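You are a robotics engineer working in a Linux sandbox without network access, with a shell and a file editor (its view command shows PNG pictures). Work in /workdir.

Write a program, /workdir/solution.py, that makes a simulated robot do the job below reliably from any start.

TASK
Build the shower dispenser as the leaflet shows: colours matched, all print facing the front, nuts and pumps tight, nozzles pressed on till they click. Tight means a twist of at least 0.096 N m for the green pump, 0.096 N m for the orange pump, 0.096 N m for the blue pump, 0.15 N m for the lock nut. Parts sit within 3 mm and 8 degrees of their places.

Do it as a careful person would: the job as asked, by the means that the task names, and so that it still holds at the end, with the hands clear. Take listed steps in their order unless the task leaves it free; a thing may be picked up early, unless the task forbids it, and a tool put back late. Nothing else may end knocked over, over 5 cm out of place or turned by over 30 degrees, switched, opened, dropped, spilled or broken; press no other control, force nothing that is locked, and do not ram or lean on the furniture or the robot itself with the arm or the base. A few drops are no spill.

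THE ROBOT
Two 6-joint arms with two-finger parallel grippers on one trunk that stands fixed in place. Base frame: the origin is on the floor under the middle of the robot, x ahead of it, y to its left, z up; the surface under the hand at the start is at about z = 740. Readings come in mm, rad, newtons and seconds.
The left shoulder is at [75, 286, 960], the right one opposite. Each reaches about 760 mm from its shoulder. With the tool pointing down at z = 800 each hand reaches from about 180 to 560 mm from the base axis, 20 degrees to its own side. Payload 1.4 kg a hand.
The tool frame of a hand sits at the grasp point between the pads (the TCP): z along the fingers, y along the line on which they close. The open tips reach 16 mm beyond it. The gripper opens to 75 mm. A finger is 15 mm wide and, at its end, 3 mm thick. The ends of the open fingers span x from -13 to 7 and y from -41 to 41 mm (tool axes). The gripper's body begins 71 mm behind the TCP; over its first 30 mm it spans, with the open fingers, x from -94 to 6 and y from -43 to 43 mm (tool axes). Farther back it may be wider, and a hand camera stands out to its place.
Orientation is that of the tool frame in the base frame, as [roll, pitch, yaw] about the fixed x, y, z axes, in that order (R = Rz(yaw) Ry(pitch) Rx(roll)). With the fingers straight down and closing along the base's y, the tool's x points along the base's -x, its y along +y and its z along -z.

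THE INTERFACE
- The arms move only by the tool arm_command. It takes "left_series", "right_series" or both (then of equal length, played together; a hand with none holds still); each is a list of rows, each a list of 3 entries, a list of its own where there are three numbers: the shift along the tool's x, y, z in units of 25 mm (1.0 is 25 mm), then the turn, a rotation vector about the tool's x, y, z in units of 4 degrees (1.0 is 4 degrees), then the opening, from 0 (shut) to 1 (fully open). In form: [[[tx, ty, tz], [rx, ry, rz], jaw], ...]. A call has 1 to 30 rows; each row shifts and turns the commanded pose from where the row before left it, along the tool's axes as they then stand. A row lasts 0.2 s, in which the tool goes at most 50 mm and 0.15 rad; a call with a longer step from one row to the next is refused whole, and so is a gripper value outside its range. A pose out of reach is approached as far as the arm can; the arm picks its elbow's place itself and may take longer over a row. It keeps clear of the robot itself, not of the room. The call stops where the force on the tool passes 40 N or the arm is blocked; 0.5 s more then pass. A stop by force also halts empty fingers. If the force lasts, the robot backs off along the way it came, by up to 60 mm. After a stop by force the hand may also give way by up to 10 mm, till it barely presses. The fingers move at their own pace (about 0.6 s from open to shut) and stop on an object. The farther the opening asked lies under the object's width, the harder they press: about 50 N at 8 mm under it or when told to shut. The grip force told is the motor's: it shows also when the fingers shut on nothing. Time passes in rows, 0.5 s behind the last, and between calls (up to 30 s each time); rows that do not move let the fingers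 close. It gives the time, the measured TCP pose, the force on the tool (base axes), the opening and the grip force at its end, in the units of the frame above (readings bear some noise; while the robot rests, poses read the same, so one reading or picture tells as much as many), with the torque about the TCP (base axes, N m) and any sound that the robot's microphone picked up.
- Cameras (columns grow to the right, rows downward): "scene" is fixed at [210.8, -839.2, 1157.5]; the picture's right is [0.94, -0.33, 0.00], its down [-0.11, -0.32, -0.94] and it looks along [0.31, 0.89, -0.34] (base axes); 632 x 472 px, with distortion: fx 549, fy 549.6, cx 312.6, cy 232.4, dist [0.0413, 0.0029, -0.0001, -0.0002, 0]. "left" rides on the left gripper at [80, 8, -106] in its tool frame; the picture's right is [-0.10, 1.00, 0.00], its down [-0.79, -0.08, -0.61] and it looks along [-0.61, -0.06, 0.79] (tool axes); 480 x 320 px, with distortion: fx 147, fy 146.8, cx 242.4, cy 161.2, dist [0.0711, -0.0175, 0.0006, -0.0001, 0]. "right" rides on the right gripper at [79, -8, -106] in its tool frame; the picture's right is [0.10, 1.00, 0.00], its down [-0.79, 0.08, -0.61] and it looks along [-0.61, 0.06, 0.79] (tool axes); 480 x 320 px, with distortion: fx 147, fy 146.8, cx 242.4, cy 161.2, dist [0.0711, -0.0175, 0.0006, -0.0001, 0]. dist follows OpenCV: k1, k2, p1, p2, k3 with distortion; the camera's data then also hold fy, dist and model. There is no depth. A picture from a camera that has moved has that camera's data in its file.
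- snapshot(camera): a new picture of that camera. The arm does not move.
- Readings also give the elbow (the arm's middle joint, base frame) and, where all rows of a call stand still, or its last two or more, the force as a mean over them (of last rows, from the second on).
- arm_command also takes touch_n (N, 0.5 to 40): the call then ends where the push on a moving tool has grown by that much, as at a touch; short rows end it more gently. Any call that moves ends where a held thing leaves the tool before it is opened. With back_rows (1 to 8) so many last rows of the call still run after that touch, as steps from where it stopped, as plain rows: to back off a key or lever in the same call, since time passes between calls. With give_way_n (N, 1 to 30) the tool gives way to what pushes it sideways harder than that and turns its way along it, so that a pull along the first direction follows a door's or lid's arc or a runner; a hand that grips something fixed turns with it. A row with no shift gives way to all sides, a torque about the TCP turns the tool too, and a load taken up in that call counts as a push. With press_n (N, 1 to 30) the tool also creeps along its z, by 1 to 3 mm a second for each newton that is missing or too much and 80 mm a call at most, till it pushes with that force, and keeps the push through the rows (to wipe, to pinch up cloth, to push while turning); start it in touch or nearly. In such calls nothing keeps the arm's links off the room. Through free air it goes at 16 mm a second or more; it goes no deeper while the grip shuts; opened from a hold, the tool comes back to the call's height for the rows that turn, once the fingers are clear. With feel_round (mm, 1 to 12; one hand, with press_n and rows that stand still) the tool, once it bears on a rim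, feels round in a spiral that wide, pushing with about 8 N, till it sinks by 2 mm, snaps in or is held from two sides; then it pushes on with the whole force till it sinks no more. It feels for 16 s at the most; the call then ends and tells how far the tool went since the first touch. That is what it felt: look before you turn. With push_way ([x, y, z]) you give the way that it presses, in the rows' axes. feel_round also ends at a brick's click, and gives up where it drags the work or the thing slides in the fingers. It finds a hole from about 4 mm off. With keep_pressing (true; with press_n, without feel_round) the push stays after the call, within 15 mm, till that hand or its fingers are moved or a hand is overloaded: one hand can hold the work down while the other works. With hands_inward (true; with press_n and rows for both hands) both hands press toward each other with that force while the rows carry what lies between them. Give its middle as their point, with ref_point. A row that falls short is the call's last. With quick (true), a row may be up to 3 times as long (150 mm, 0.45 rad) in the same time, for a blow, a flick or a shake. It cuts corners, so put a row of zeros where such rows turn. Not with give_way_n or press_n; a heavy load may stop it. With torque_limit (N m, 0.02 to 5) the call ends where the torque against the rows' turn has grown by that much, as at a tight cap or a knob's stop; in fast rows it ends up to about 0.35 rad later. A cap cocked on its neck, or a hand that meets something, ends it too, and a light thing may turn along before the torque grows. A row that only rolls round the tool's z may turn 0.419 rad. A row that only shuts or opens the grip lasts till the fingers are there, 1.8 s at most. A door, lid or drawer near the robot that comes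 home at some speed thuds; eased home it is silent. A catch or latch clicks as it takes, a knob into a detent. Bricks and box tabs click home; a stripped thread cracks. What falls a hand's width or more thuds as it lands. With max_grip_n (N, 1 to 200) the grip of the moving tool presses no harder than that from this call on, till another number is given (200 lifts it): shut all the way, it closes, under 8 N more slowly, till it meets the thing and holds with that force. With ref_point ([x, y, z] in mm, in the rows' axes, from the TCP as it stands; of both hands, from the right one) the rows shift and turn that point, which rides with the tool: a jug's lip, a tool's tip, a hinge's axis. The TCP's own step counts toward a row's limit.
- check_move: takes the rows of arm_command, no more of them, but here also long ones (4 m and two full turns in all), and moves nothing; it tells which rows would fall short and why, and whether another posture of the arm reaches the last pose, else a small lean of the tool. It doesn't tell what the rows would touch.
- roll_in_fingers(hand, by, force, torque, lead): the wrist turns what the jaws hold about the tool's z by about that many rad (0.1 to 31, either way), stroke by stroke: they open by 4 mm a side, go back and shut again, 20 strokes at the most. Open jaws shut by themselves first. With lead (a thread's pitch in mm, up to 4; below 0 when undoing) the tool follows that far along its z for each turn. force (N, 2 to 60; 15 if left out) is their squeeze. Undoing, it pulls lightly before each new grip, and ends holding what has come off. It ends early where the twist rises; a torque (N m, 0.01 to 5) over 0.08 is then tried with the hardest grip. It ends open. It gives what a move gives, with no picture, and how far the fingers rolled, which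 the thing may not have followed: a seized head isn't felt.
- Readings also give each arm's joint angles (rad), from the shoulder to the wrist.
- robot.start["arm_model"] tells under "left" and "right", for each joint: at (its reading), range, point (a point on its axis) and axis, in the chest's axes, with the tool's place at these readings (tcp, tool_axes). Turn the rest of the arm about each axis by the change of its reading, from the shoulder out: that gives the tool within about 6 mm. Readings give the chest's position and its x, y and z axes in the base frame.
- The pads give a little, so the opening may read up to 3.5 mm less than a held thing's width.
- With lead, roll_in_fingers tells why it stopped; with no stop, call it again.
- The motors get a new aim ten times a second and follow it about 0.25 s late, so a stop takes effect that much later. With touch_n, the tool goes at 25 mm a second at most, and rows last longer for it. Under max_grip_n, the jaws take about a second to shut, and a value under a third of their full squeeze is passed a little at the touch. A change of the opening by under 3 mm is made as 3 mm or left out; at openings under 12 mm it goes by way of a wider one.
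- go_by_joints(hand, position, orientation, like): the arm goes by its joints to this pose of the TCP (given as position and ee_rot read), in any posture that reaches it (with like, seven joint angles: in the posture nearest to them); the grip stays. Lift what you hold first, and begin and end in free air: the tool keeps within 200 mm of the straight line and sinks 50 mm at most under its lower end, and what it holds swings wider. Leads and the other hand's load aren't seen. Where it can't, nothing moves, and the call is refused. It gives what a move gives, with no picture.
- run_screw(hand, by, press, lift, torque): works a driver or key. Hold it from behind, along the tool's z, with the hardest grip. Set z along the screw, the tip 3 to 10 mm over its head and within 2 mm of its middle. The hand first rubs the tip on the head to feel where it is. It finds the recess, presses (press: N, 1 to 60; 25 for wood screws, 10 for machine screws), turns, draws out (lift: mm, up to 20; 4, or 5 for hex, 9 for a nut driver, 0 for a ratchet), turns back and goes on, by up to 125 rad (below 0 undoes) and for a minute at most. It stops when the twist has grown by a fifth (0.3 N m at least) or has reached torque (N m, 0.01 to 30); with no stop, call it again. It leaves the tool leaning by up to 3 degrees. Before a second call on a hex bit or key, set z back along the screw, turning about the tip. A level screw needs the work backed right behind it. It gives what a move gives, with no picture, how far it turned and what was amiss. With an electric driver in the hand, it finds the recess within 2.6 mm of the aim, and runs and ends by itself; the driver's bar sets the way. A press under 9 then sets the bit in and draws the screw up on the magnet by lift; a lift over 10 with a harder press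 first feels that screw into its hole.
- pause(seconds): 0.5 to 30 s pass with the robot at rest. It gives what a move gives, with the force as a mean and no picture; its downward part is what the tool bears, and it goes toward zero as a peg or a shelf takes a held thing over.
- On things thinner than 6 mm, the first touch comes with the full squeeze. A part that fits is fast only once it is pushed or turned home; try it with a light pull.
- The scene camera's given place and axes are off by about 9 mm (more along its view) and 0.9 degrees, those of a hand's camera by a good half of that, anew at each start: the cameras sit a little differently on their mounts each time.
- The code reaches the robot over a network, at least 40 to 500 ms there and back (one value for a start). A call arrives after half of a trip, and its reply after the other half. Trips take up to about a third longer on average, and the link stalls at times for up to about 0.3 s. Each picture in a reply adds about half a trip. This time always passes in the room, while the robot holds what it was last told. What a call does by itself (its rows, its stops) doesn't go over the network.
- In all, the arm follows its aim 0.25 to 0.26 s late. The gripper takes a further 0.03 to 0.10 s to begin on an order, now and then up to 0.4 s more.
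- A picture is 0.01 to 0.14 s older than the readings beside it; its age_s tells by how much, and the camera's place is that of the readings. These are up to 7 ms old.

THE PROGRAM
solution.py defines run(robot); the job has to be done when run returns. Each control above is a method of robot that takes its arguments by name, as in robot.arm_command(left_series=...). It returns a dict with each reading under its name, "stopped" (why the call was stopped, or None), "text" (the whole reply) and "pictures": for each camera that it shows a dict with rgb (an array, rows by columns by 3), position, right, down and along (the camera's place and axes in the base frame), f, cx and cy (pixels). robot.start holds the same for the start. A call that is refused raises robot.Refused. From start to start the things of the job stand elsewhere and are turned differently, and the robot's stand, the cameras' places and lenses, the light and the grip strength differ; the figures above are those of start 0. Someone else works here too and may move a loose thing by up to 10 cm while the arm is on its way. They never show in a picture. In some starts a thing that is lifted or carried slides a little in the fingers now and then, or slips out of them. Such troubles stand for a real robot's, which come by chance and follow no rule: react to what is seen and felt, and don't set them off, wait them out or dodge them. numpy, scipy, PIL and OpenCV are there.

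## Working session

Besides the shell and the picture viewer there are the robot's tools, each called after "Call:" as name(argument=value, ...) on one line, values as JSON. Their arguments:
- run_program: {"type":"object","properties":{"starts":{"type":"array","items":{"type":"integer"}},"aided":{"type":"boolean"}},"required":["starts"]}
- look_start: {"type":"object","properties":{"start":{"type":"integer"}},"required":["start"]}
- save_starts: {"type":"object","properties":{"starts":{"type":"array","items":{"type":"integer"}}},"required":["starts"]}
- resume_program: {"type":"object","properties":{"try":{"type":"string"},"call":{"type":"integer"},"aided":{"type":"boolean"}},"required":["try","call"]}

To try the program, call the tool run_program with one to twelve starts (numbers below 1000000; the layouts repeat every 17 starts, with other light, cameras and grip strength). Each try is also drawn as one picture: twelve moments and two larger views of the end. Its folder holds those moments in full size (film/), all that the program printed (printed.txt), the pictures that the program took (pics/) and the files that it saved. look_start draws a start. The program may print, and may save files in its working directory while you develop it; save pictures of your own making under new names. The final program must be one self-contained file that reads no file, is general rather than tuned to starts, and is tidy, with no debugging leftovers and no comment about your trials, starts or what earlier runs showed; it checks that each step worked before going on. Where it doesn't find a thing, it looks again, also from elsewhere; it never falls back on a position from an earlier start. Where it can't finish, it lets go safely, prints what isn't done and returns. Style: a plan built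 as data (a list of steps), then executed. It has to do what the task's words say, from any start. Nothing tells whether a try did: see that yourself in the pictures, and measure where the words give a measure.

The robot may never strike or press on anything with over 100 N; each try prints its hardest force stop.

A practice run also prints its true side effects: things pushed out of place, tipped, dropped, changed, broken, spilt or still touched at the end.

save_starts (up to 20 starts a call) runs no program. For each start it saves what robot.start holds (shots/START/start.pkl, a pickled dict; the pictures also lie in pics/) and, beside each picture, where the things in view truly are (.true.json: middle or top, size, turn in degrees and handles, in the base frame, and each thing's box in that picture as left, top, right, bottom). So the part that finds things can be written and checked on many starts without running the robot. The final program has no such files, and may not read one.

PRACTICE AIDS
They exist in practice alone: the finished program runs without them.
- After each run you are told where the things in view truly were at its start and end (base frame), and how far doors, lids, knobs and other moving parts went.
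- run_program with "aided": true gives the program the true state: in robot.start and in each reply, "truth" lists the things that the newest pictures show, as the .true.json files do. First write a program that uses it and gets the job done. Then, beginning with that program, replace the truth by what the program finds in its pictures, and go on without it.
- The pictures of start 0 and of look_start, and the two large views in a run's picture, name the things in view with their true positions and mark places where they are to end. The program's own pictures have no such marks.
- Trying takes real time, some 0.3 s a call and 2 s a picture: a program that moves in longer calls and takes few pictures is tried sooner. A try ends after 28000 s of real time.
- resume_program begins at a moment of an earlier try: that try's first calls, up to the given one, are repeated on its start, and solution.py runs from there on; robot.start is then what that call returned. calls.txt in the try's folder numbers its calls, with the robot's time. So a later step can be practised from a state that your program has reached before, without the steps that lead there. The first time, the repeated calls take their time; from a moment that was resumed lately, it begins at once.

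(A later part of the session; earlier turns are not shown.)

```bash
cd /workdir; cat src/j_carry.py src/l_hands.py
```

```text
# ---------------------------------------------------------------- choosing grasps

TAKING_GAP, LEAVING_GAP, HOVER = 8.0, 4.0, 45.0
REGRASP_COST = 6.0
FALL = 7.0      # mm that a thing may drop when it is set on the table
Carry = namedtuple("Carry", "arm grasp pose goal cost")


def strain(arm, tools, lift, least=0.07):
    """How awkward these tool poses are for the arm, there and that much higher; infinite out of reach."""
    poses = np.array([tools, shifted(tools, lift * Z)])
    q, margins = arm.joints_for(poses), arm.leeway(poses)
    cost = (2 * np.exp(-margins / 0.14).sum(-1) + 0.3 * q[..., 4] ** 2 + 0.1 * q[..., 5] ** 2).max(0)
    cost += (norm((tools[..., :3, 3] - arm.root)[..., :2]) / 600) ** 3
    return np.where(margins.min((0, -1)) > least, cost, np.inf)


def crowding(room):
    """The cost of having no more room than this."""
    return np.select([room >= 10, room >= 6, room >= 3, room >= 1], [0, 0.2, 0.8, 3], np.inf)


def height_of(poses, points):
    """How high the lowest of these points is over the table."""
    return (poses[..., 2, :3] @ points.T).min(-1) + poses[..., 2, 3] - TABLE


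def spared(kind, pose, grasps):
    """Grasps that set a thing on the table, leant less and held higher where the hand needs that; and their costs."""
    tools = pose @ grasps
    if height_of(pose, kind.corners) > 1:
        return grasps, 0 * tools[..., 2, 3]
    pitch = np.arctan2(-tools[..., 2, 0], -tools[..., 2, 2]) / DEG
    lean = np.clip(pitch - np.clip(pitch, -30, 46), -kind.slack, kind.slack)
    tools = tools @ frame(PAD) @ spun(Y, lean) @ frame(-PAD)
    load = height_of(tools @ inverse(grasps), kind.corners)
    rise = np.maximum(-load, 1 - height_of(tools, hand_skin(1, 40, corners=True)))
    cost = np.where(load + rise < FALL, (load + rise + np.abs(lean)) / 8, np.inf)
    return inverse(pose) @ shifted(tools, rise[..., None] * Z), cost


def lift_for(space, kind, pose):
    """How far a thing must rise from a pose to be clear of all others."""
    lifts = np.arange(HOVER, 140, 10)
    return lifts[np.argmax(space.room(shifted(pose, np.outer(lifts, Z)), kind_skin(kind)) >= 10)]


def parking(space, kind, area, rests, allowed=None):
    """Poses on free spots of the table, spread over the area (two corners) and in all turns."""
    spots = grid(np.arange(max(area[0, 0], 270), min(area[1, 0], 540), 15), np.arange(*area[:, 1], 15))
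    spots = spots[space.maps[-1][space.cells(spots)] < TABLE]
    spots, chosen = spots[allowed(spots)] if allowed else spots, []
    for spot in spots[np.argsort(np.abs(spots[:, 0] - 370) + 0.25 * np.abs(spots[:, 1]))]:
        if len(chosen) < 14 and all(norm(spot - other) > 75 for other in chosen):
            chosen.append(spot)
    poses = np.array([frame([*spot, 0], about(Z, yaw)) @ frame(-apply(rest_, kind.middle) * [1, 1, 0]) @ rest_
                      for rest_ in rests for spot in chosen for yaw in np.arange(12) * 30 * DEG]).reshape(-1, 4, 4)
    return poses[space.room(shifted(poses, 2 * Z), kind_skin(kind)) >= 16]


class Carrier:
    """Finds the cheapest chain of carries that takes a thing to one of its goals, by way of the table.

    Its table of costs has a column for each hold, and rows for taking the thing from its place and from each
    parking pose, and for setting it to each parking pose and each goal."""

    def __init__(self, arms, space, thing, goals, parks, goal_cost):
        self.space, self.corners = space, thing.kind.corners
        self.parks, self.poses = len(parks), np.concatenate([[thing.pose], parks, parks, goals])
        self.holds = [(arm, grasp) for arm in arms for grasp in thing.kind.grasps]
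        in_hand = thing.parent in arms
        if in_hand:
            self.holds.append((thing.parent, Grasp(inverse(thing.local), thing.parent.opening, 0.0)))
        grasps = np.array([grasp.pose for _, grasp in self.holds])
        is_own = np.arange(len(grasps)) >= len(grasps) - in_hand
        sides, extras = np.array([(arm.side, grasp.cost / 2) for arm, grasp in self.holds]).T
        lifts = [lift_for(space, thing.kind, pose) for pose in self.poses[[0, -1]]]
        self.costs, self.grasps, ways = np.full((len(self.poses), len(grasps)), np.inf), [], {}
        for row, pose in enumerate(self.poses):
            way = row > self.parks, *pose[2].round(2)
            if way not in ways:
                used, cost = spared(thing.kind, pose, grasps) if way[0] else (grasps, np.where(is_own, np.inf, 0))
                tools = pose @ used
                clear = (height_of(tools, hand_skin(1, 40, corners=True)) > 0) & (apply(tools, CAMERA)[:, 2] > TABLE + 15)
                level = np.abs(tools[:, 2, 1]) < 0.35       # the fingers come from above, one on each side
                ways[way] = used, np.where(clear & level, cost + extras, np.inf)
            used, cost = ways[way]
            self.grasps.append(used)
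            for arm in arms:
                columns = np.flatnonzero((sides == arm.side) & np.isfinite(cost))
                tools, is_goal = pose @ used[columns], row > 2 * self.parks
                lift = lifts[1] if is_goal else HOVER if row else lifts[0]
                self.costs[row, columns] = cost[columns] + strain(arm, tools, lift, np.where(is_own[columns], 0.02, 0.07))
                if is_goal:
                    self.costs[row, columns] += goal_cost(arm, tools)
        for tool in thing.tried:
            self.costs[0] += 3 * np.exp(-(norm(step_between(tool, thing.pose @ grasps) * [1, 1, 1, 30, 30, 30]) / 15) ** 2)
        self.checked, self.grace = np.zeros(self.costs.shape, bool), np.outer(2.5 * is_own, Z)
        if in_hand:
            self.costs[0], self.checked[0] = np.where(is_own, 0, np.inf), True

    def check(self, row, column):
        """Adds the cost of crowding at a pose, for this hold and the others of its kind."""
        arm, width = self.holds[column][0], self.holds[column][1].width
        alike = np.array([holder is arm and grasp.width == width for holder, grasp in self.holds])
        columns = np.flatnonzero(alike & ~self.checked[row] & np.isfinite(self.costs[row]))
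        gap = LEAVING_GAP if row > self.parks and height_of(self.poses[row], self.corners) > 1 else TAKING_GAP
        q = arm.joints_for(shifted(self.poses[row] @ self.grasps[row][columns], self.grace[columns]))
        self.costs[row, columns] += crowding(self.space.arm_room(arm, q, hand_skin(arm.side, round(width + 2 * gap))))
        self.checked[row, columns] = True

    def cheapest(self):
        """The cheapest chain by the costs known so far, as rows and columns: take, set, take, ... set."""
        first, taking, setting, ending = np.split(self.costs, [1, 1 + self.parks, 1 + 2 * self.parks])
        totals, origins = [first[0]], []
        for _ in range(3 if self.parks else 0):
            arrivals = setting + totals[-1]
            departures = taking + arrivals.min(1)[:, None] + REGRASP_COST
            totals.append(departures.min(0))
            origins.append((departures.argmin(0), arrivals.argmin(1)))
        ends = np.array(totals)[:, None] + ending
        if not np.isfinite(ends).any():
            return None
        stage, goal, column = np.unravel_index(ends.argmin(), ends.shape)
        links = [(1 + 2 * self.parks + goal, column)]
        for parks, columns in origins[:stage][::-1]:
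            park = parks[column]
            links, column = [(1 + self.parks + park, columns[park]), (1 + park, column), *links], columns[park]
        return [(0, column), *links]

    def first_carry(self):
        """The first carry of the cheapest chain that has room; its goal is None if it ends on the way."""
        while links := self.cheapest():
            unchecked = [link for link in links if not self.checked[link]]
            if not unchecked:
                row, column = links[1]
                goal = row - 1 - 2 * self.parks if len(links) == 2 else None
                return Carry(*self.holds[column], self.poses[row], goal, sum(self.costs[link] for link in links))
            self.check(*unchecked[0])
        return None


# ---------------------------------------------------------------- taking and setting down

IN_HAND = np.array([1.5, 0.5, 1.5, 0.012, 0.04, 0.012])


def no_cost(arm, tools):
    return 0.0


def lean_cost(degrees):
    """A cost of tool poses that lean by more than so much."""
    return lambda arm, tools: 1.5 * REGRASP_COST * (-tools[:, 2, 2] < np.cos(degrees * DEG))


class Hands(Finder):
    """Takes things, and regrips them by way of the table."""

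    def tool_for(self, thing, pose, rise=0.0):
        """The tool's pose that puts the held thing at this pose, or so much higher."""
        return shifted(pose @ inverse(thing.local), rise * Z)

    def close_on(self, thing, arm, grasp):
        """Grips a thing and says so; does nothing more if a look shows that it lies elsewhere."""
        before, arm.jaw = thing.pose, min((grasp.width + 2 * TAKING_GAP) / 75, 1.0)
        self.travel(arm, arm.joints_for(shifted(thing.pose @ grasp.pose, HOVER * Z)))
        if not self.is_there(arm, thing) or norm(step_between(before, thing.pose) * [1, 1, 1, 50, 50, 50]) > 12:
            return False
        tool = thing.pose @ grasp.pose
        thing.tried.append(tool)
        on_table = height_of(tool, self.skin(arm)) < 2.5
        self.come_down(arm, shifted(tool, 4 * on_table * Z))
        if on_table:
            self.ease(arm, shifted(tool, -2.5 * Z))
        if norm((tool - arm.pose)[:3, 3]) > 7:
            self.map.lose(thing)
            raise Trouble(f"the fingers did not get round the {thing.name}")
        self.grip(arm, 0)
        if not -4.5 < arm.opening - grasp.width < 2.5:
            self.map.lose(thing)
            raise Trouble(f"the fingers did not close on the {thing.name}")
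        self.map.put(thing, arm.pose @ self.squeezed(inverse(arm.pose) @ thing.pose, grasp), IN_HAND, arm)
        thing.gripped = thing.local
        return True

    def take(self, thing, arm, grasp):
        """Grips and lifts a thing, unless it has been moved."""
        lift = lift_for(self.space(thing), thing.kind, thing.pose)
        if self.close_on(thing, arm, grasp):
            self.glide(arm, shifted(arm.pose, lift * Z))
            self.look(arm, thing)

    @staticmethod
    def squeezed(local, grasp):
        """A thing's pose in the hand once the pads have centred it and squared it up."""
        pads = grasp.pose @ frame(PAD)
        step = step_between(frame(PAD), local @ pads) * [1, 0, 1, 0, 1, 0]
        return nudged(frame(PAD), step) @ inverse(pads)

    def let_go(self, arm, thing, pose, spread, parent=None):
        """Opens the fingers a little and draws them up off the thing, which should then have this pose."""
        self.map.put(thing, pose, spread, parent)
        self.relax(arm)
        self.grip(arm, arm.opening + 1 + 2 * (LEAVING_GAP if parent else TAKING_GAP))
        self.glide(arm, shifted(arm.pose, HOVER * Z), speed=80)

    def carry_over(self, thing, pose, rise):
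        """Carries the held thing to this height over a pose."""
        self.travel(thing.parent, thing.parent.joints_for(self.tool_for(thing, pose, rise)))

    def correct(self, thing, pose, rise):
        """The same tool pose after a new look; it may be only a small turn from where the tool is."""
        tool = self.tool_for(thing, pose, rise)
        if norm(step_between(thing.parent.pose, tool)[3:]) > 0.3:
            raise Trouble(f"the {thing.name} has swung in the fingers")
        return tool

    def set_down(self, thing, pose):
        """Sets the held thing on the table."""
        def leant():
            return pose @ spared(thing.kind, pose, inverse(thing.local))[0] @ thing.local

        arm = thing.parent
        self.carry_over(thing, leant(), 25)
        self.look(arm, thing)
        self.ease(arm, self.correct(thing, leant(), -2.5), speed=35)
        self.let_go(arm, thing, pose, RESTING * [0.4, 0.4, 1, 1, 1, 0.4])
        self.is_there(arm, thing)

    def next_carry(self, thing, goals, goal_cost):
        """The first carry on the thing's way to one of these poses, with as few ways of parking as will do."""
        space, parks = self.space(thing), thing.kind.parks
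        for rests in [[], parks[:1], parks] if tilt_of(thing.pose) < 0.5 else [[], parks]:
            spots = parking(space, thing.kind, self.area, rests)
            carry = Carrier(self.arms, space, thing, goals, spots, goal_cost).first_carry()
            if carry and (carry.cost < 2 * REGRASP_COST or rests is parks):
                return carry
        raise NoGrasp(f"no grasp takes the {thing.name} to its place")

    def fetch(self, thing, goals, goal_cost=no_cost, oriented=False):
        """Gets the thing into a hand that can take it to one of the goals; gives that goal's number.

        goals is a function that gives their poses as they are known by then. With oriented, the thing is
        turned over until it is known which way round it is."""
        doubts = 2 * oriented
        for _ in range(16):
            if not thing.known:
                self.search(thing)
            if doubts and not thing.sure and thing.parent is None:
                self.inspect(thing)
            carry = self.next_carry(thing, goals(), goal_cost)
            if thing.parent not in self.arms:
                self.take(thing, carry.arm, carry.grasp)
            elif carry.goal is None:
                self.set_down(thing, carry.pose)
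            elif thing.sure or not doubts:
                return carry.goal
            else:
                doubts -= 1
                with contextlib.suppress(NoGrasp):
                    self.put_aside(thing)
        raise Trouble(f"the {thing.name} did not come into a fit grasp")

    def put_aside(self, thing, allowed=None):
        """Moves a thing to a free spot of the table; allowed is a function that says which spots may be used."""
        for rests in (thing.kind.parks[:1], thing.kind.parks):
            spots = parking(self.space(thing), thing.kind, self.area, rests, allowed)
            with contextlib.suppress(NoGrasp):
                choice = self.fetch(thing, lambda: spots, lambda arm, tools: norm(tools[:, :3, 3] - thing.middle) / 400)
                return self.set_down(thing, spots[choice])
        raise NoGrasp(f"there is no spot for the {thing.name}")

    def lay_down(self, thing):
        """Lowers the held thing onto a free spot of the table just as it lies in the fingers, and lets go."""
        arm = thing.parent
        lowest = height_of(arm.pose, self.skin(arm))
        spots = parking(self.space(), thing.kind, self.area, [shifted(thing.pose, -thing.pose[:3, 3] * [1, 1, 0] - lowest * Z)])
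        costs = strain(arm, self.tool_for(thing, spots), HOVER, least=0.02)
        if not np.isfinite(costs).any():
            raise Trouble(f"there is no spot for the {thing.name}")
        self.carry_over(thing, spots[costs.argmin()], 25)
        self.ease(arm, self.tool_for(thing, spots[costs.argmin()], -2.5), speed=35)
        self.let_go(arm, thing, spots[costs.argmin()], LOOSE)
        self.map.lose(thing)

    def empty_hands(self, but=None):
        for load in filter(None, map(self.held, self.arms)):
            if load is not but:
                try:
                    self.put_aside(load)
                except NoGrasp:
                    self.lay_down(load)

    def get_clear(self):
        """Opens an empty hand, and draws the hand up till it and its load are clear of all things."""
        arm = self.busy
        if not self.held(arm) and arm.jaw == 0:
            self.grip(arm, arm.opening + 1 + 2 * LEAVING_GAP)
        poses = shifted(arm.pose, np.outer(np.arange(0, 160, 10), Z))
        poses = poses[:np.argmin(np.r_[arm.leeway(poses).min(1) > 0, False])]
        clear = self.space().room(poses, self.skin(arm)) >= 10
        if not all(thing.known for thing in self.things.values() if thing.kind.grasps):
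            clear &= poses[:, 2, 3] > TABLE + 150
        if len(poses) and not clear[0]:
            self.glide(arm, poses[np.argmax(clear) if clear.any() else -1], speed=60)
```

```bash
cd /workdir; cat src/o_screw.py src/k_find.py; cat src/e_arm.py
```

```text
# ---------------------------------------------------------------- screwing and pressing

Thread = namedtuple("Thread", "width height newtons twist turns")
Winding = namedtuple("Winding", "arm pitch heading arc")
STROKE_GAP, STROKE_PACE = 3.0, 22.0     # mm on each side, and degrees for each row
IDLE_TWIST = 0.08                       # N m that the wrist's own friction may show


def pressing(arm, q):
    """The push of one newton downward, leant a little to spare the wrist; and the mm that the arm gives to it."""
    tools, points, _ = chain(arm.root, q)
    pads = apply(tools, PAD)
    lean = unit(pads - points[..., 3, :]) * [1, 1, 0]
    force = lean / np.maximum(norm(lean) / 0.17, 1)[..., None] - Z
    wrench = np.concatenate([force, 0 * force], -1)
    bent = chain(arm.root, q + load_torques(arm.root, q, wrench, pads) / STIFFNESS)[0]
    return wrench, norm((bent - tools)[..., :3, 3])


def give_cost(arm, tools):
    """The cost of an arm's being too soft to press hard with its tool at these poses."""
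    return 5 * np.maximum(pressing(arm, arm.joints_for(tools))[1] - 3.5, 0)


def grasps_round(axis, width, headings, pitch):
    return axis @ np.array([grasp.pose for grasp in pinches((0, 0, 0), width, headings, [pitch])])


class Fastener(Slider):
    """Turns nuts and pumps tight, stroke by stroke, and presses nozzles on."""

    def winding(self, axis, width):
        """The arm, lean and first heading that allow the longest clockwise stroke about an axis."""
        space, headings, choices = self.space(), np.arange(0, -360, -7.5), []
        for arm, pitch in itertools.product(self.arms, (0, 10, 20, 30, 40)):
            tools = grasps_round(axis, width, headings, pitch)
            free = (arm.leeway(tools).min(1) > 0.07) & (arm.leeway(shifted(tools, HOVER * Z)).min(1) > 0.03)
            free[free] = space.arm_room(arm, arm.joints_for(tools[free]), hand_skin(arm.side, round(width + 2 * STROKE_GAP))) >= 1
            runs = np.array([np.argmin(np.r_[np.roll(free, -k), False]) for k in range(len(free))])
            choices.append(Winding(arm, pitch, headings[runs.argmax()], 7.5 * (runs.max() - 1)))
        best = max(choices, key=lambda choice: choice.arc - 1.5 * choice.pitch + 25 * (choice.arm is self.busy))
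        if best.arc < 45:
            raise Trouble("no hand can turn there")
        return best

    def stroke(self, axis, thread, winding, back, arc):
        """Opens, turns back by so much, grips and turns on; the fingers slip before the thread takes harm.

        Gives the twist in N m at the stroke's end."""
        arm, pitch, heading, _ = winding
        returning = np.linspace(back, 0, 2 + int(back / STROKE_PACE))
        turning = np.r_[np.linspace(0, arc - 10, 2 + int(arc / STROKE_PACE)), arc - 3, arc]
        aims, jaws = [arm.aim], []
        for turns, down, jaw in ((returning, 0, (thread.width + 2 * STROKE_GAP) / 75), (turning, 2, 0.0)):
            path = arm.joints_for(grasps_round(axis, thread.width, heading - turns, pitch))
            lead = self.lead(arm, path[1:], push(-down * Z)) + FRICTION * np.tanh(np.diff(path, axis=0) / 0.0005)
            aims += [aims[-1], *(path[1:] + lead)]
            jaws += [jaw] * len(path)
        arm.jaw = 0.0
        self.send(arm, aims[1:], jaws, quick=True, max_grip_n=thread.newtons)
        if abs(arm.opening - thread.width) > 3:
            raise Trouble("the fingers lost the thing that they were to turn")
        return (STIFFNESS[5] * (arm.q - arm.aim)[5] + arm.wrench[5]) / 2 - IDLE_TWIST

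    def screw_down(self, thing, host, seat, thread):
        """Turns a part that sits on its thread until the twist shows twice that it is tight."""
        axis = seat @ frame(thread.height * Z)
        winding = self.winding(host.pose @ axis, thread.width)
        arm = winding.arm
        first = grasps_round(axis, thread.width, [winding.heading], winding.pitch)[0]
        arm.jaw = (thread.width + 2 * TAKING_GAP) / 75
        self.travel(arm, arm.joints_for(shifted(host.pose @ first, HOVER * Z)))
        self.check_work(arm, thing)
        self.come_down(arm, host.pose @ first)
        self.grip(arm, 0, thread.newtons)
        if abs(arm.opening - thread.width) > 3:
            self.map.lose(thing)
            raise Trouble(f"the {thing.name} is not on its thread")
        arc, turned, firm, lower = 0, 0, 0, 0.0
        while firm < 2 and turned < 360 * (thread.turns + 2.5):
            back, arc = arc, 45 if firm else winding.arc
            twist = self.stroke(shifted(host.pose @ axis, -lower * Z), thread, winding, back, arc)
            lower = np.clip(lower + 0.5 * (arm.pose - host.pose @ first)[2, 3], -5, 6)
            if firm and twist < thread.twist:   # the fingers slip too early to tell
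                thread = thread._replace(newtons=min(thread.newtons + 4, 200))
            turned, firm = turned + arc, firm + 1 if twist >= thread.twist else 0
        self.let_go(arm, thing, host.pose @ seat, SEATED, host)
        if firm < 2:
            raise Trouble(f"the {thing.name} did not come tight")

    def press(self, arm):
        """Presses down, harder and harder as far as the arm's give allows, until it clicks; says whether it did."""
        path, self.clicked = arm.q[None], False
        with contextlib.suppress(Stopped):
            for newtons in (4, 9, 14, 20, 26, 32, 38):
                if not self.clicked and not self.astray and arm.distance_to(path[0]) < 10:
                    self.follow(arm, path, self.lead(arm, path, newtons * pressing(arm, path)[0]))
        self.astray = True
        with contextlib.suppress(Stopped):
            self.rebase()
        return self.clicked

    def grip_in_place(self, thing):
        """Grips a part where it sits, in the posture in which an arm is stiffest."""
        carry = Carrier(self.arms, self.space(thing), thing, thing.pose[None], np.zeros((0, 4, 4)), give_cost).first_carry()
        if not carry or not self.close_on(thing, carry.arm, carry.grasp):
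            self.map.lose(thing)
            raise Trouble(f"the {thing.name} could not be gripped where it sits")


# ---------------------------------------------------------------- finding things

# Place of the tool, heading, pitch and roll, for the left arm; the right arm's are mirrored.
SURVEY = [((275, 330, 975), 0, -8, 0), ((340, 390, 965), 15, 0, 75), ((420, 310, 975), 5, 18, 0),
          ((345, 250, 960), -5, 0, -75), ((405, 70, 975), -25, 18, 0), ((290, 90, 980), -15, -8, 0),
          ((350, 140, 960), -25, 0, 65)]
SECOND_SURVEY = [((380, 60, 960), -30, 5, -60), ((470, 200, 965), -10, 25, 70), ((330, 440, 965), 20, 0, -70),
                 ((450, 430, 975), 25, 25, 0), ((300, 220, 950), -15, -15, 40)]
OVERVIEW = [((280, 70, 1005), -25, 0, 0)]
LOOKOUTS = (240, -140, 820, -25, -15, -100), (600, 520, 1000, 25, 50, 100)      # the same, least and most
SEARCH_SPOTS = [(0, 0, 140)] * 5 + [(-90, 0, 240), (0, 120, 240), (90, 0, 240), (0, -120, 240)]     # x, y and radius
MOVED = np.array([2, 2, 0.2, 0.005, 0.005, 0.04])


class Finder(Rig):
    """Looks for the things, at the start and whenever one is not where it was."""

    area = np.array([[270, -300], [540, 300]])      # where things may be put aside: two corners

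    def views(self, arm, views):
        mirror = np.array([1, arm.side, 1])
        return [arm.joints_for(aimed(place * mirror, heading * arm.side, pitch, roll * arm.side))
                for place, heading, pitch, roll in views]

    def survey(self):
        """Looks at the table from many sides with both hands, and finds all things."""
        for arm in self.arms:
            self.drive(arm, [arm.resting])
        pictures, things = [], self.things
        flasks = [things[f"{colour} flask"] for colour in COLOURS]
        for views in (SURVEY, SECOND_SURVEY):
            for arm in self.arms:
                for q in self.views(arm, views):
                    with contextlib.suppress(Trouble):
                        self.travel(arm, q)
                    self.look(arm)
                    pictures.append(self.picture)
            self.map.calibrate(pictures, [things["stand"], things["bar"], *flasks])
            for usual, thing in itertools.product((True, False), [things["leaflet"], things["rack"], *flasks, things["holder"], *things.values()]):
                if not thing.known and thing.kind.marks:
                    self.map.find(thing, pictures, least=0.16 if thing is things["holder"] else 0.25, usual=usual)
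            self.place_supports()
            if all(thing.known for thing in things.values()):
                break
        places = np.array([thing.middle[:2] for thing in self.map.known()]).reshape(-1, 2)
        self.area = np.array([places.min(0, initial=300), places.max(0, initial=0)])
        for name in ("first nut", "second nut"):
            things[name].votes[0] += 1      # laid out for the job, they stand the right way up unless seen otherwise

    def place_supports(self):
        """The wood under the bar and under the nameplates is best told from what rests on it."""
        bar, plates = self.things["bar"], [self.things[f"{colour} nameplate"] for colour in COLOURS]
        if bar.known:
            self.map.put(self.things["cradle"], shifted(bar.pose, -10 * Z), RESTING / 10)
        if all(plate.known for plate in plates):
            middle = min(plates, key=lambda plate: sum(norm(plate.middle - other.middle) for other in plates))
            self.map.put(self.things["holder"], frame([*middle.middle[:2], TABLE], about(Z, yaw_of(middle.pose))), RESTING / 10)

    def postures(self):
        """For each arm, many postures to look from."""
        found = {}
        for arm in self.arms:
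            x, y, z, heading, pitch, roll = self.map.random.uniform(*LOOKOUTS, (12000, 6)).T
            outward = np.arctan2(y * arm.side - arm.root[1], x - arm.root[0]) / DEG
            poses = aimed(np.c_[x, y * arm.side, z], outward + heading, pitch, roll)
            found[arm] = arm.joints_for(poses[arm.leeway(poses).min(1) > 0.15])
        return found

    def lookouts(self, arm, target, normal, earlier):
        """Cost, arm, posture and eye of the best free views of a point: near, against its normal, and new."""
        q = self.postures[arm]
        tools, cameras = arm.tool_at(q), arm.camera_at(q)
        x, y, z = apply(inverse(cameras), target).T
        to_eye = cameras[:, :3, 3] - target
        facing = np.ones(len(q)) if normal is None else unit(to_eye) @ normal
        costs = norm(to_eye) / 100 + 2 * (1 - facing) + 0.3 * norm(q - arm.q) + (arm is not self.busy)
        for picture in earlier:
            costs += 3 * np.exp((unit(to_eye) @ unit(picture.pose[:3, 3] - target) - 1) / 0.15)
        good = (np.abs(x) < 0.9 * z) & (np.abs(y + 0.45 * z) < 0.3 * z) & (facing > 0.45) & (norm(to_eye) > 120)
        if not all(thing.known for thing in self.things.values() if thing.kind.grasps):
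            good &= np.minimum(tools[:, 2, 3], cameras[:, 2, 3]) > TABLE + 165
        best = np.flatnonzero(good)[np.argsort(costs[good])][:250]
        best = best[self.space().arm_room(arm, q[best], self.skin(arm)) >= 16][:60]
        return [(costs[k], arm, q[k], cameras[k, :3, 3]) for k in best]

    def go_to_view(self, points, normal=None, earlier=(), within=None):
        """Takes an empty hand to where its camera shows these points; says whether there is such a place."""
        choices = [choice for arm in self.arms if not self.held(arm) for choice in self.lookouts(arm, points.mean(0), normal, earlier)]
        choices = (choice for choice in sorted(choices, key=lambda choice: choice[0]) if self.map.in_sight(choice[3], points, within).mean() > 0.7)
        for _, arm, q, _ in itertools.islice(choices, 3):
            with contextlib.suppress(Trouble):
                self.travel(arm, q)
                return True
        return False

    def inspect(self, thing):
        """Looks at those sides of a thing that may bear its sign, until it is sure which one does."""
        sign = thing.kind.sign
        for pose in (thing.pose @ sign.twins)[thing.votes[0] - thing.votes <= SURE]:
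            if not thing.sure and self.go_to_view(apply(pose, sign.inner[::3]), pose[:3, :3] @ sign.normal):
                self.is_there(self.busy, thing)

    def add_view(self, point, pictures, within=None):
        """Adds a picture of a point from a new side; says whether there was one to be had."""
        if found := self.go_to_view(point[None], earlier=pictures, within=within):
            self.look(self.busy)
            pictures.append(self.picture)
        return found

    def holds_up(self, thing, likely):
        """Looks closely from several sides at a thing that was just found, and finds it once more in these views."""
        pictures, guess = [], thing.pose
        for _ in range(3):
            self.add_view(apply(thing.pose, thing.kind.marks[0].centre), pictures, within=thing)
        return len(pictures) < 2 or self.map.find(thing, pictures, least=0.28, radius=25, likely=[guess, *likely])

    def search(self, thing, pictures=(), likely=()):
        """Finds a thing anew: round its last place first, then farther and farther from it."""
        pictures, last = list(pictures), thing.middle
        if pictures and self.map.find(thing, pictures, least=0.42, radius=120) and self.holds_up(thing, likely):
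            return
        self.map.lose(thing)
        space = self.space()
        for x, y, radius in SEARCH_SPOTS:
            spot = last + [x, y, 0]
            spot[2] = max(space.maps[2][space.cells(spot)], TABLE) + 10
            thing.local = shifted(thing.local, last - thing.middle)
            if self.add_view(spot, pictures) and len(pictures) > 2:
                if self.map.find(thing, pictures, least=0.28, radius=radius, likely=likely) and self.holds_up(thing, likely):
                    return
        for arm in self.arms:
            if not self.held(arm):
                for q in self.views(arm, SURVEY):
                    self.travel(arm, q)
                    self.look(arm)
                    pictures.append(self.picture)
                if self.map.find(thing, pictures[-len(SURVEY):], least=0.25) and self.holds_up(thing, likely):
                    return
        raise Trouble(f"the {thing.name} was not found")

    def is_there(self, arm, thing):
        """Looks whether a loose thing still is about where it was, and finds it anew if not."""
        good = thing.kind.least + 0.12
        self.map.loosen(thing, MOVED)
        self.look(arm, thing)
        if (fit := self.fits[thing] or 0) < good:
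            self.map.loosen(thing, LOOSE * [1, 1, 0.2, 0.3, 0.3, 1])
            fit = self.map.take_in(self.picture, thing)[thing] or 0
        if fit > 0.8 or (fit >= good and not self.map.seems_turned(self.picture, thing)):
            return True
        self.search(thing, [self.picture])
        return False


# ---------------------------------------------------------------- an arm and how it truly lies

SAG = np.array([0, 0.0008, 0.0008, 0.008, 0.003, 0])
ARM_SPREAD = np.array([[0.008, 0.01, 0.01, 0.04, 0.022, 0.042],    # joint offsets
                       [0, 0.0006, 0.0006, 0.003, 0.002, 0],       # sag for each N m
                       [0.0012, 0.0015, 0.002, 0.003, 0.002, 0.002],   # what changes with the posture
                       [2.5, 3, 3, 0.004, 0.007, 0.002],           # the place of its root
                       [4, 4.5, 4.5, 0.006, 0.006, 0.004]])        # the camera on its mount
WOBBLE = 2
USUAL_ERRORS = np.zeros(ARM_SPREAD.shape)
USUAL_ERRORS[0, 3], USUAL_ERRORS[3, 4] = 0.03, -0.012


def camera_pose(data):
    axes = Rotation.from_matrix(np.c_[data["right"], data["down"], data["along"]]).as_matrix()
    return frame(data["position"], axes)


class Arm:
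    """One arm: its readings, and the errors that lie between them and the truth."""

    def __init__(self, name, start, first_slot):
        self.name, self.side = name, 1 if name == "left" else -1
        model, chest = start["arm_model"][name], np.array(start["chest position"])
        self.root = chest + [*model["point"][0][:2], model["point"][1][2]]
        self.read(start)
        self.mount = inverse(chain(self.root, self.q)[0]) @ camera_pose(start["pictures"][name])
        self.errors = USUAL_ERRORS.copy()
        tool, points, axes = chain(self.root, joints_for(self.root, aimed((340, 160 * self.side, 850), 0)))
        self.swing = np.cross(axes, tool[:3, 3] - points)
        self.slot = first_slot + np.arange(ARM_SPREAD.size)
        self.aim, self.jaw, self.droop = self.q, 1.0, 0.0
        self.resting = HOME + np.eye(6)[0] * 0.8 * self.side
        self.last_look, self.tint = self.q, None

    def read(self, reply):
        turned = Rotation.from_euler("xyz", reply[f"{self.name}_ee_rot"]).as_matrix()
        self.q = joints_for(self.root, frame(reply[f"{self.name}_position"], turned))
        self.opening = reply[f"{self.name}_opening"]
        self.wrench = np.r_[reply[f"{self.name}_wrist_force"], reply[f"{self.name}_wrist_torque"]]

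    def footing(self, errors):
        """The joints' offsets turn the hand but hardly shift it in the middle of its range."""
        return nudged(frame(self.root - errors[..., 0, :] @ self.swing), errors[..., 3, :]) @ frame(-self.root)

    def bend(self, q, errors):
        return errors[..., 0, :] + (SAG + errors[..., 1, :]) * weight_torques(self.root, q) + errors[..., WOBBLE, :]

    def tool_at(self, q, errors=None):
        errors = self.errors if errors is None else errors
        return self.footing(errors) @ chain(self.root, q + self.bend(q, errors))[0]

    def camera_at(self, q, errors=None):
        errors = self.errors if errors is None else errors
        return self.tool_at(q, errors) @ nudged(self.mount, errors[..., 4, :])

    def joints_for(self, pose):
        """The readings at which the tool truly has this pose."""
        bent = joints_for(self.root, inverse(self.footing(self.errors)) @ pose)
        return bent - self.bend(bent - self.errors[0], self.errors)

    def leeway(self, pose):
        """How far each joint stays inside its range at this pose, both by its reading and as it truly stands."""
        return np.minimum(leeway(self.joints_for(pose)), leeway(joints_for(self.root, pose)) + 0.03)

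    @property
    def pose(self):
        return self.tool_at(self.q)

    def distance_to(self, q):
        """How far the tool is from where these readings put it."""
        return norm((self.tool_at(q) - self.pose)[:3, 3])

    def effects(self, place, q):
        """How each error shifts and turns the tool or the camera, about the room's origin."""
        trials = self.errors + 1e-5 * np.eye(self.errors.size).reshape(-1, *self.errors.shape)
        pose = place(q)
        return lever(-pose[:3, 3]) @ step_between(pose, place(q, trials)).T / 1e-5
```

```bash
cd /workdir; cat src/d_things.py | sed -n 1,255p; ls runs | tail -15; ls runs/035_start1075 | head
```

```text
# ---------------------------------------------------------------- the things
# Each has its origin in the middle of its foot, and its front towards its own -y.

POCKETS = dict(zip(COLOURS, (-62.0, 0.0, 62.0)))
POSTS = (-106.0, 106.0)
ROW, SLOT_ROW = 8.0, -33.0
FLOOR, SLOT_TOP, POCKET_TOP, POST_TOP, STUD_TOP = 5.6, 15.0, 25.4, 113.6, 131.2

PAD = np.array([-1.0, 0, 9])    # the middle of the fingers' ends, in the tool's frame
ALL_ROUND = np.arange(0, 360, 15)
Grasp = namedtuple("Grasp", "pose width cost")

# A thing's shape may fit in several turns, its twins. The sign tells which is the true one: probes on a face
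# and beside them, the face's normal, a test of their colours, and from how far that can be told.
Sign = namedtuple("Sign", "twins inner outer normal test reach")
SURE = 0.8      # the lead in votes that settles it; one near, square look gives one vote


class Kind(Shape):
    """A shape with its marks (patches of one paint that give it away), its ways of resting and its grasps."""

    def __init__(self, solids, marks, rests, grasps=(), weight=0.0, round_=False, sign=None, least=0.45, faces_us=False,
                 slack=0.0, parks=None, **lines):
        super().__init__(solids, **lines)
        self.marks, self.rests, self.grasps = marks, rests, grasps
        self.slack = slack      # degrees by which it may lean when it is set down
        self.weight, self.round, self.sign, self.least, self.faces_us = weight, round_, sign, least, faces_us
        self.parks = parks or [pose for pose in rests if apply(pose, self.corners)[:, 2].min() < TABLE + 1]

    def rests_at(self, pose):
        """Whether this pose is one of its ways of resting."""
        return any(norm((pose - rest_)[2] * [60, 60, 60, 1]) < 1 for rest_ in self.rests)


def rest(height, axis=Z, degrees=0):
    return frame((0, 0, TABLE + height)) @ spun(axis, degrees)


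def pinches(tips, width, headings, pitches, best=10, cost=0.0):
    """Grasps that lean about the closing line, with the fingers' lowest corners at the point given."""
    heading, pitch = grid(headings, pitches).T
    rise = 7 * np.cos(pitch * DEG) + np.maximum(8 * np.sin(pitch * DEG), -3 * np.sin(pitch * DEG))
    poses = aimed(tips + np.outer(rise, Z), heading, pitch) @ frame(-PAD)
    return [Grasp(pose, width, cost + abs(lean - best) / 60) for pose, lean in zip(poses, pitch)]


def pinches_lying(rest_, points, height, width, pitches=(-33, -22, -5, 15, 35, 49)):
    """Grasps of a thing that lies on its side: across its axis, at these points of it, this high over the table."""
    heading = np.arctan2(rest_[1, 2], rest_[0, 2]) / DEG
    return [grasp._replace(pose=inverse(rest_) @ grasp.pose) for x, y, _ in apply(rest_, points)
            for grasp in pinches((x, y, TABLE + height), width, (heading, heading + 180), pitches, cost=1.5)]


def on_axis(*heights):
    return np.outer(heights, Z)


def on_front(y, across, up):
    return np.insert(grid(across, up), 1, y, axis=1)


def is_printed(colour, share, inner, outer):
    """From -1 to 1: whether the inner probes have lost this share of the colour that the outer ones have."""
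    plain, inner, outer = (np.log(rgb) - np.log(rgb).mean() for rgb in (SHADES[PAINTS.index(colour)], inner + 2, outer + 2))
    inner, outer = np.array([inner, outer]) @ plain / (plain @ plain)
    return np.clip(2.5 * (outer - inner) / max(outer, 0.4) / share - 1.25, -1, 1)


def is_closed(inner, outer):
    """From -1 to 1: whether the inner colour is as bright as the outer one."""
    return np.clip((0.3 - abs(np.log((inner.mean() + 4) / (outer.mean() + 4)))) / 0.2, -1, 1)


def stand_kind():
    solids, ridges = [block("steel", 0, 0, (0, FLOOR), 240, 88)], []
    for x in POCKETS.values():
        solids.append(block("black", x, SLOT_ROW, (FLOOR, SLOT_TOP), 57, 11))
        ridges.append(loop(np.array([[1, 1], [-1, 1], [-1, -1], [1, -1]]) * 25.25 + [x, ROW], POCKET_TOP))
        for side in (-25.25, 25.25):
            solids += [block("steel", x + side, ROW, (FLOOR, POCKET_TOP), 2.5, 53, drawn=False),
                       block("steel", x, ROW + side, (FLOOR, POCKET_TOP), 53, 2.5, drawn=False)]
    for x in POSTS:
        solids += [rod("steel", x, ROW, (FLOOR, POST_TOP), 13.8), rod("steel", x, ROW, (POST_TOP - 1, STUD_TOP), 7.8, (0, 1))]
    marks = [Mark(block("grey", 0, 0, (0, 8), 240, 88)), Mark(block("black", 0, SLOT_ROW, (5, 14), 181, 11), 0.3)]
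    grasps = [grasp for x in (-31, 31) for grasp in pinches((x, ROW, 10), 14, (90, -90), range(-20, 60, 10))]
    return Kind(solids, marks, [rest(0)], grasps, weight=9.0, ridges=ridges)


def flask_kind(colour):
    solids = [block(colour, 0, 0, (0, 102.8), 46, 46, 5, (3, 4)), rod(colour, 0, 0, (102, 130), 22.9)]
    marks = [Mark(block(colour, 0, 0, (1, 102), 44, 44)), Mark(drum(colour, (104, 130), 23), 0.3)]
    grasps = pinches((0, 0, 108), 22.9, ALL_ROUND, (-42, -25, 0, 15, 25, 35, 50, 60, 70, 80), best=20)
    twins, across = spun(Z, (0, 90, 180, 270)), np.linspace(-13, 13, 5)
    rests = [rest(0), *rest(23, X, 90) @ twins]
    grasps += [grasp for lying in rests[1:] for grasp in pinches_lying(lying, on_axis(50), 17.0, 46, (-15, 10, 35))]
    sign = Sign(twins, on_front(-23, across, np.linspace(40, 84, 8)),
                on_front(-23, across, (18, 26, 96)), -Y, functools.partial(is_printed, colour, 0.9), 700)
    return Kind(solids, marks, rests[:2], grasps, weight=0.6, sign=sign, parks=rests, rims=[rim(0, 0, 130, 17)])


def plate_kind(colour):
    twins = np.array([np.eye(4), spun(Z, 180), *[frame(28 * Z) @ spun(axis, 180) for axis in (X, Y)]])
    flat = rest(1.9, X, -90)
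    grasps = pinches((0, 0, 16), 49.2, (90,), (-35, -20, 0, 10, 20, 30, 45, 50, 55), best=45)
    grasps += pinches((0, -2, 22), 49.2, (90,), (30, 45, 55), best=45, cost=3)
    grasps += pinches((0, 0, 16), 3.8, (0,), (-20, 0, 20, 40), cost=0.5)
    grasps += pinches_lying(flat, on_axis(23), 1.0, 49.2)
    grasps = [grasp._replace(pose=twin @ grasp.pose) for twin in twins for grasp in grasps]
    across = np.linspace(-19, 19, 20)
    sign = Sign(twins, on_front(-1.9, across, (17, 18.7, 20.3, 22)), on_front(-1.9, across[::2], (8, 12)), -Y,
                functools.partial(is_printed, colour, 0.5), 280)
    return Kind([block(colour, 0, 0, (0, 28), 49.2, 3.8)], [Mark(block(colour, 0, 0, (5, 28), 49.2, 3.8))],
                [rest(4), rest(0), flat, flat @ twins[1]], grasps, sign=sign)


def bar_kind():
    holes = [(x, 0, 6, 26) for x in POCKETS.values()]
    rims = [rim(*hole) for hole in holes] + [rim(x, 0, 6, 9) for x in POSTS]
    marks = [Mark(block("grey", 0, 0, (0, 6), 240, 40), holes=holes)]
    grasps = [grasp for x, z, cost in ((0, -2.5, 0), (0, 1.5, 2), (-31, 1.5, 3), (31, 1.5, 3), (-85, 1.5, 5), (85, 1.5, 5))
              for grasp in pinches((x, 0, z), 40, (0, 180), range(-10, 60, 10), cost=cost)]
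    grasps += [grasp for y in (-15.7, 15.7) for grasp in pinches((0, y, 0.5), 8.6, (0, 180), (10, 20, 30), cost=2)]    # by a hole
    return Kind([block("black", 0, 0, (0, 6), 240, 40)], marks, [rest(10), rest(0)], grasps, weight=0.5, rims=rims)


def nut_kind():
    twins, lying = np.array([np.eye(4), frame(16 * Z) @ spun(Y, 180)]), rest(10.7, X, 90)
    grasps = pinches((0, 0, 4), 21.4, ALL_ROUND, (-15, 0, 10, 20, 30, 40, 50))
    grasps += [grasp._replace(pose=twins[1] @ grasp.pose) for grasp in pinches((0, 0, 4), 21.4, ALL_ROUND[::2], (-33, 10, 49))]
    grasps += [grasp._replace(pose=spun(Z, yaw) @ grasp.pose) for yaw in ALL_ROUND[::3]
               for grasp in pinches_lying(lying, on_axis(2, 14), 5.0, 21.4)]
    ring = np.c_[outline(2, 2, 1, 8), np.zeros(8)]
    sign = Sign(twins, 1.8 * ring + 16 * Z, 7 * ring + 16 * Z, Z, is_closed, 300)
    return Kind([rod("steel", 0, 0, (0, 16), 21.4, (0, 2))], [Mark(drum("grey", (0, 15), 21))], [rest(0), lying], grasps,
                round_=True, sign=sign, least=0.3, slack=12.0)


def pump_kind(colour):
    solids = [rod(colour, 0, 0, (97.3, 114.3), 31.8, (0, 1.5)), rod(colour, 0, 0, (113, 122.4), 15),
              rod("white", 0, 0, (121, 134), 7.2), rod("white", 0, 0, (80, 98), 12), rod("white", 0, 0, (0, 81), 5.2)]
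    grasps = pinches((0, 0, 101), 31.8, ALL_ROUND, (-42, -30, 0, 10, 20, 30, 40, 52, 62, 72, 82))
    turned = rest(134, Y, 180)
    grasps += [grasp._replace(pose=inverse(turned) @ grasp.pose)
               for grasp in pinches((0, 0, TABLE + 23), 31.8, ALL_ROUND[::2], (30, 50, 58), cost=1.5)]
    marks = [Mark(drum(colour, (97, 115), 32)), Mark(drum("white", (5, 96), 8), 0.8)]
    rests = [rest(10), rest(15.9, X, 90), rest(2.6, X, 82.2), rest(76, X, 123), turned]
    return Kind(solids, marks, rests, grasps, round_=True, slack=12.0, parks=rests[1:2])


def nozzle_kind(colour):
    solids = [rod(colour, 0, 0, (0, 17.8), 21.2, (0, 1.5)), block(colour, 0, -21, (11, 17), 6.7, 26)]
    marks = [Mark(drum(colour, (0, 18), 21.5)), Mark(block(colour, 0, -24, (11, 17), 6.7, 20), 0.7)]
    headings = [middle + side for middle in (90, -90) for side in range(-30, 31, 15)]
    grasps = pinches((0, 0, 4), 21.2, headings, (-15, 0, 10, 20, 30, 40, 50))
    turned = rest(17.8, Y, 180)
    across = pinches((0, 0, TABLE + 3), 21.2, (90, -90), (-15, 10, 35), cost=1.5)
    along = pinches((0, -11.9, TABLE + 1), 44.6, (-12, 12, 168, 192), (-33, 49), cost=1.5)
    grasps += [grasp._replace(pose=inverse(turned) @ grasp.pose) for grasp in across + along]
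    sides = [rest(10.6, Y, 90 * side) @ spun(Z, 12 * side) for side in (1, -1)]
    grasps += [grasp for side in sides for grasp in pinches_lying(side, on_axis(14) - 11.9 * Y, 2.0, 44.6)]
    return Kind(solids, marks, [rest(0), turned, *sides], grasps, slack=12.0)


def rack_kind():
    solids = [block("wood", 0, 0, (0, 4), 180, 62, drawn=False), block("wood", 0, 0, (98.6, 107.4), 180, 39),
              *[block("wood", x, 0, (4, 99), 7.5, 39) for x in (-86, 86)]]
    return Kind(solids, [Mark(block("wood", 0, 0, (0, 107), 180, 42))], [rest(0)])


def holder_kind():
    solids = [block("wood", 0, 0, (0, 4), 240, 24, drawn=False), block("wood", 0, 0, (0, 14), 210, 12, drawn=False)]
    return Kind(solids, [Mark(block("wood", 0, 0, (0, 6), 240, 24))], [rest(0)])


def cradle_kind():
    """The two wooden supports that the bar lies on."""
    supports = [block("wood", x, 0, (0, 13), 14, 62, drawn=False) for x in (-82, 82)]
    return Kind([*supports, block("wood", 0, 0, (0, 4), 164, 14, drawn=False)], [], [rest(0)])


def leaflet_kind():
    """The slanted board on its foot; its origin is the middle of its lower edge."""
    def prism(paint, *profile):
        return Solid([[x, y, z] for x in (-213, 213) for y, z in profile], paint, drawn=False)

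    board = (0, 0), (170, 250), (173, 248), (3, -2)
    return Kind([prism("white", *board, (170, 0))], [Mark(prism("grey", *board))], [rest(0)], faces_us=True)


def hand_solids(side, opening):
    """Fingers, body, and last the camera with its stalk, in the tool's frame."""
    def finger(sign, *sections):
        return Solid([[x, sign * (opening / 2 + y), z] for z, front, back, inner, outer in sections
                      for x in (front, back) for y in (inner, outer)], "black")

    sections = [(16, 7, -4, 0, 3), (-24, 7, -48, 1, 13), (-50, 7, -93, 3, 20), (-71, 7, -94, 3, 20)]
    fingers = [finger(sign, *part) for sign in (-1, 1) for part in (sections[:2], sections[1:])]
    stalk = Solid([[x, 8 * side + y, z + rise] for x, z in ((-20, -108), (80, -118))
                   for y in (-5, 5) for rise in (-5, 5)], "black")
    return [*fingers, block("black", -44, 0, (-88, -71), 100, 86), rod("black", -44, 0, (-195, -88), 62),
            stalk, block("black", 86, 8 * side, (-128, -106), 20, 26)]


class Thing:
    """A thing of the job, placed in the room, in a hand or on another thing."""

    def __init__(self, name, kind, slot):
        self.name, self.kind, self.slot = name, kind, slot
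        self.parent, self.local, self.known = None, frame((400, 0, TABLE)) @ spun(Z, -90), False
        self.votes = np.zeros(len(kind.sign.twins) if kind.sign else 1)     # for each twin being the true one
        self.tried = []         # tool poses at which a hand has reached for it
        self.gripped = frame()  # its pose in the hand as that took it
        self.latched = False    # whether it was heard to click home

    @property
    def pose(self):
        return self.local if self.parent is None else self.parent.pose @ self.local

    @property
    def base(self):
        """The thing that it stands on in the end, or itself."""
        return self.parent.base if isinstance(self.parent, Thing) else self

    @property
    def middle(self):
        return apply(self.pose, self.kind.middle)

    @property
    def sure(self):
        """Whether it is known which way round the thing is."""
        return (self.votes[0] - self.votes[1:] > SURE).all()

    def turn_to(self, twin):
        """Takes this twin for the true one."""
        twins = self.kind.sign.twins
        order = np.abs((twins[twin] @ twins)[:, None] - twins).sum((2, 3)).argmin(1)
        self.local, self.gripped, self.votes = self.local @ twins[twin], self.gripped @ twins[twin], self.votes[order]

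    def turn_like(self, pose):
        """Takes the twin that lies most like this pose; a round thing on its side gets its own y upward."""
        if self.kind.sign:
            self.turn_to(norm(step_between(pose, self.pose @ self.kind.sign.twins)[:, 3:]).argmin())
        if self.kind.round and abs(self.pose[2, 2]) < 0.95:
            self.local = self.local @ frame(rotation=about(Z, np.arctan2(-self.pose[2, 0], self.pose[2, 1])))


def make_things(first_slot):
    kinds = {"stand": stand_kind(), "bar": bar_kind(), "first nut": nut_kind(), "second nut": nut_kind(),
             "rack": rack_kind(), "holder": holder_kind(), "cradle": cradle_kind(), "leaflet": leaflet_kind()}
    for colour in COLOURS:
        kinds |= {f"{colour} flask": flask_kind(colour), f"{colour} nameplate": plate_kind(colour),
                  f"{colour} pump": pump_kind(colour), f"{colour} nozzle": nozzle_kind(colour)}
    return {name: Thing(name, kind, first_slot + 6 * k + np.arange(6)) for k, (name, kind) in enumerate(kinds.items())}
033_start1061
033_start1067
034_start1071
035_start1072
035_start1073
035_start1075
035_start1076
035_start1078
035_start1079
035_start1080
035_start1081
035_start1082
035_start1083
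035_start1084
035_start1086
calls.txt
film
film.png
lk
log.txt
pics
printed.txt
solution.py
st
```

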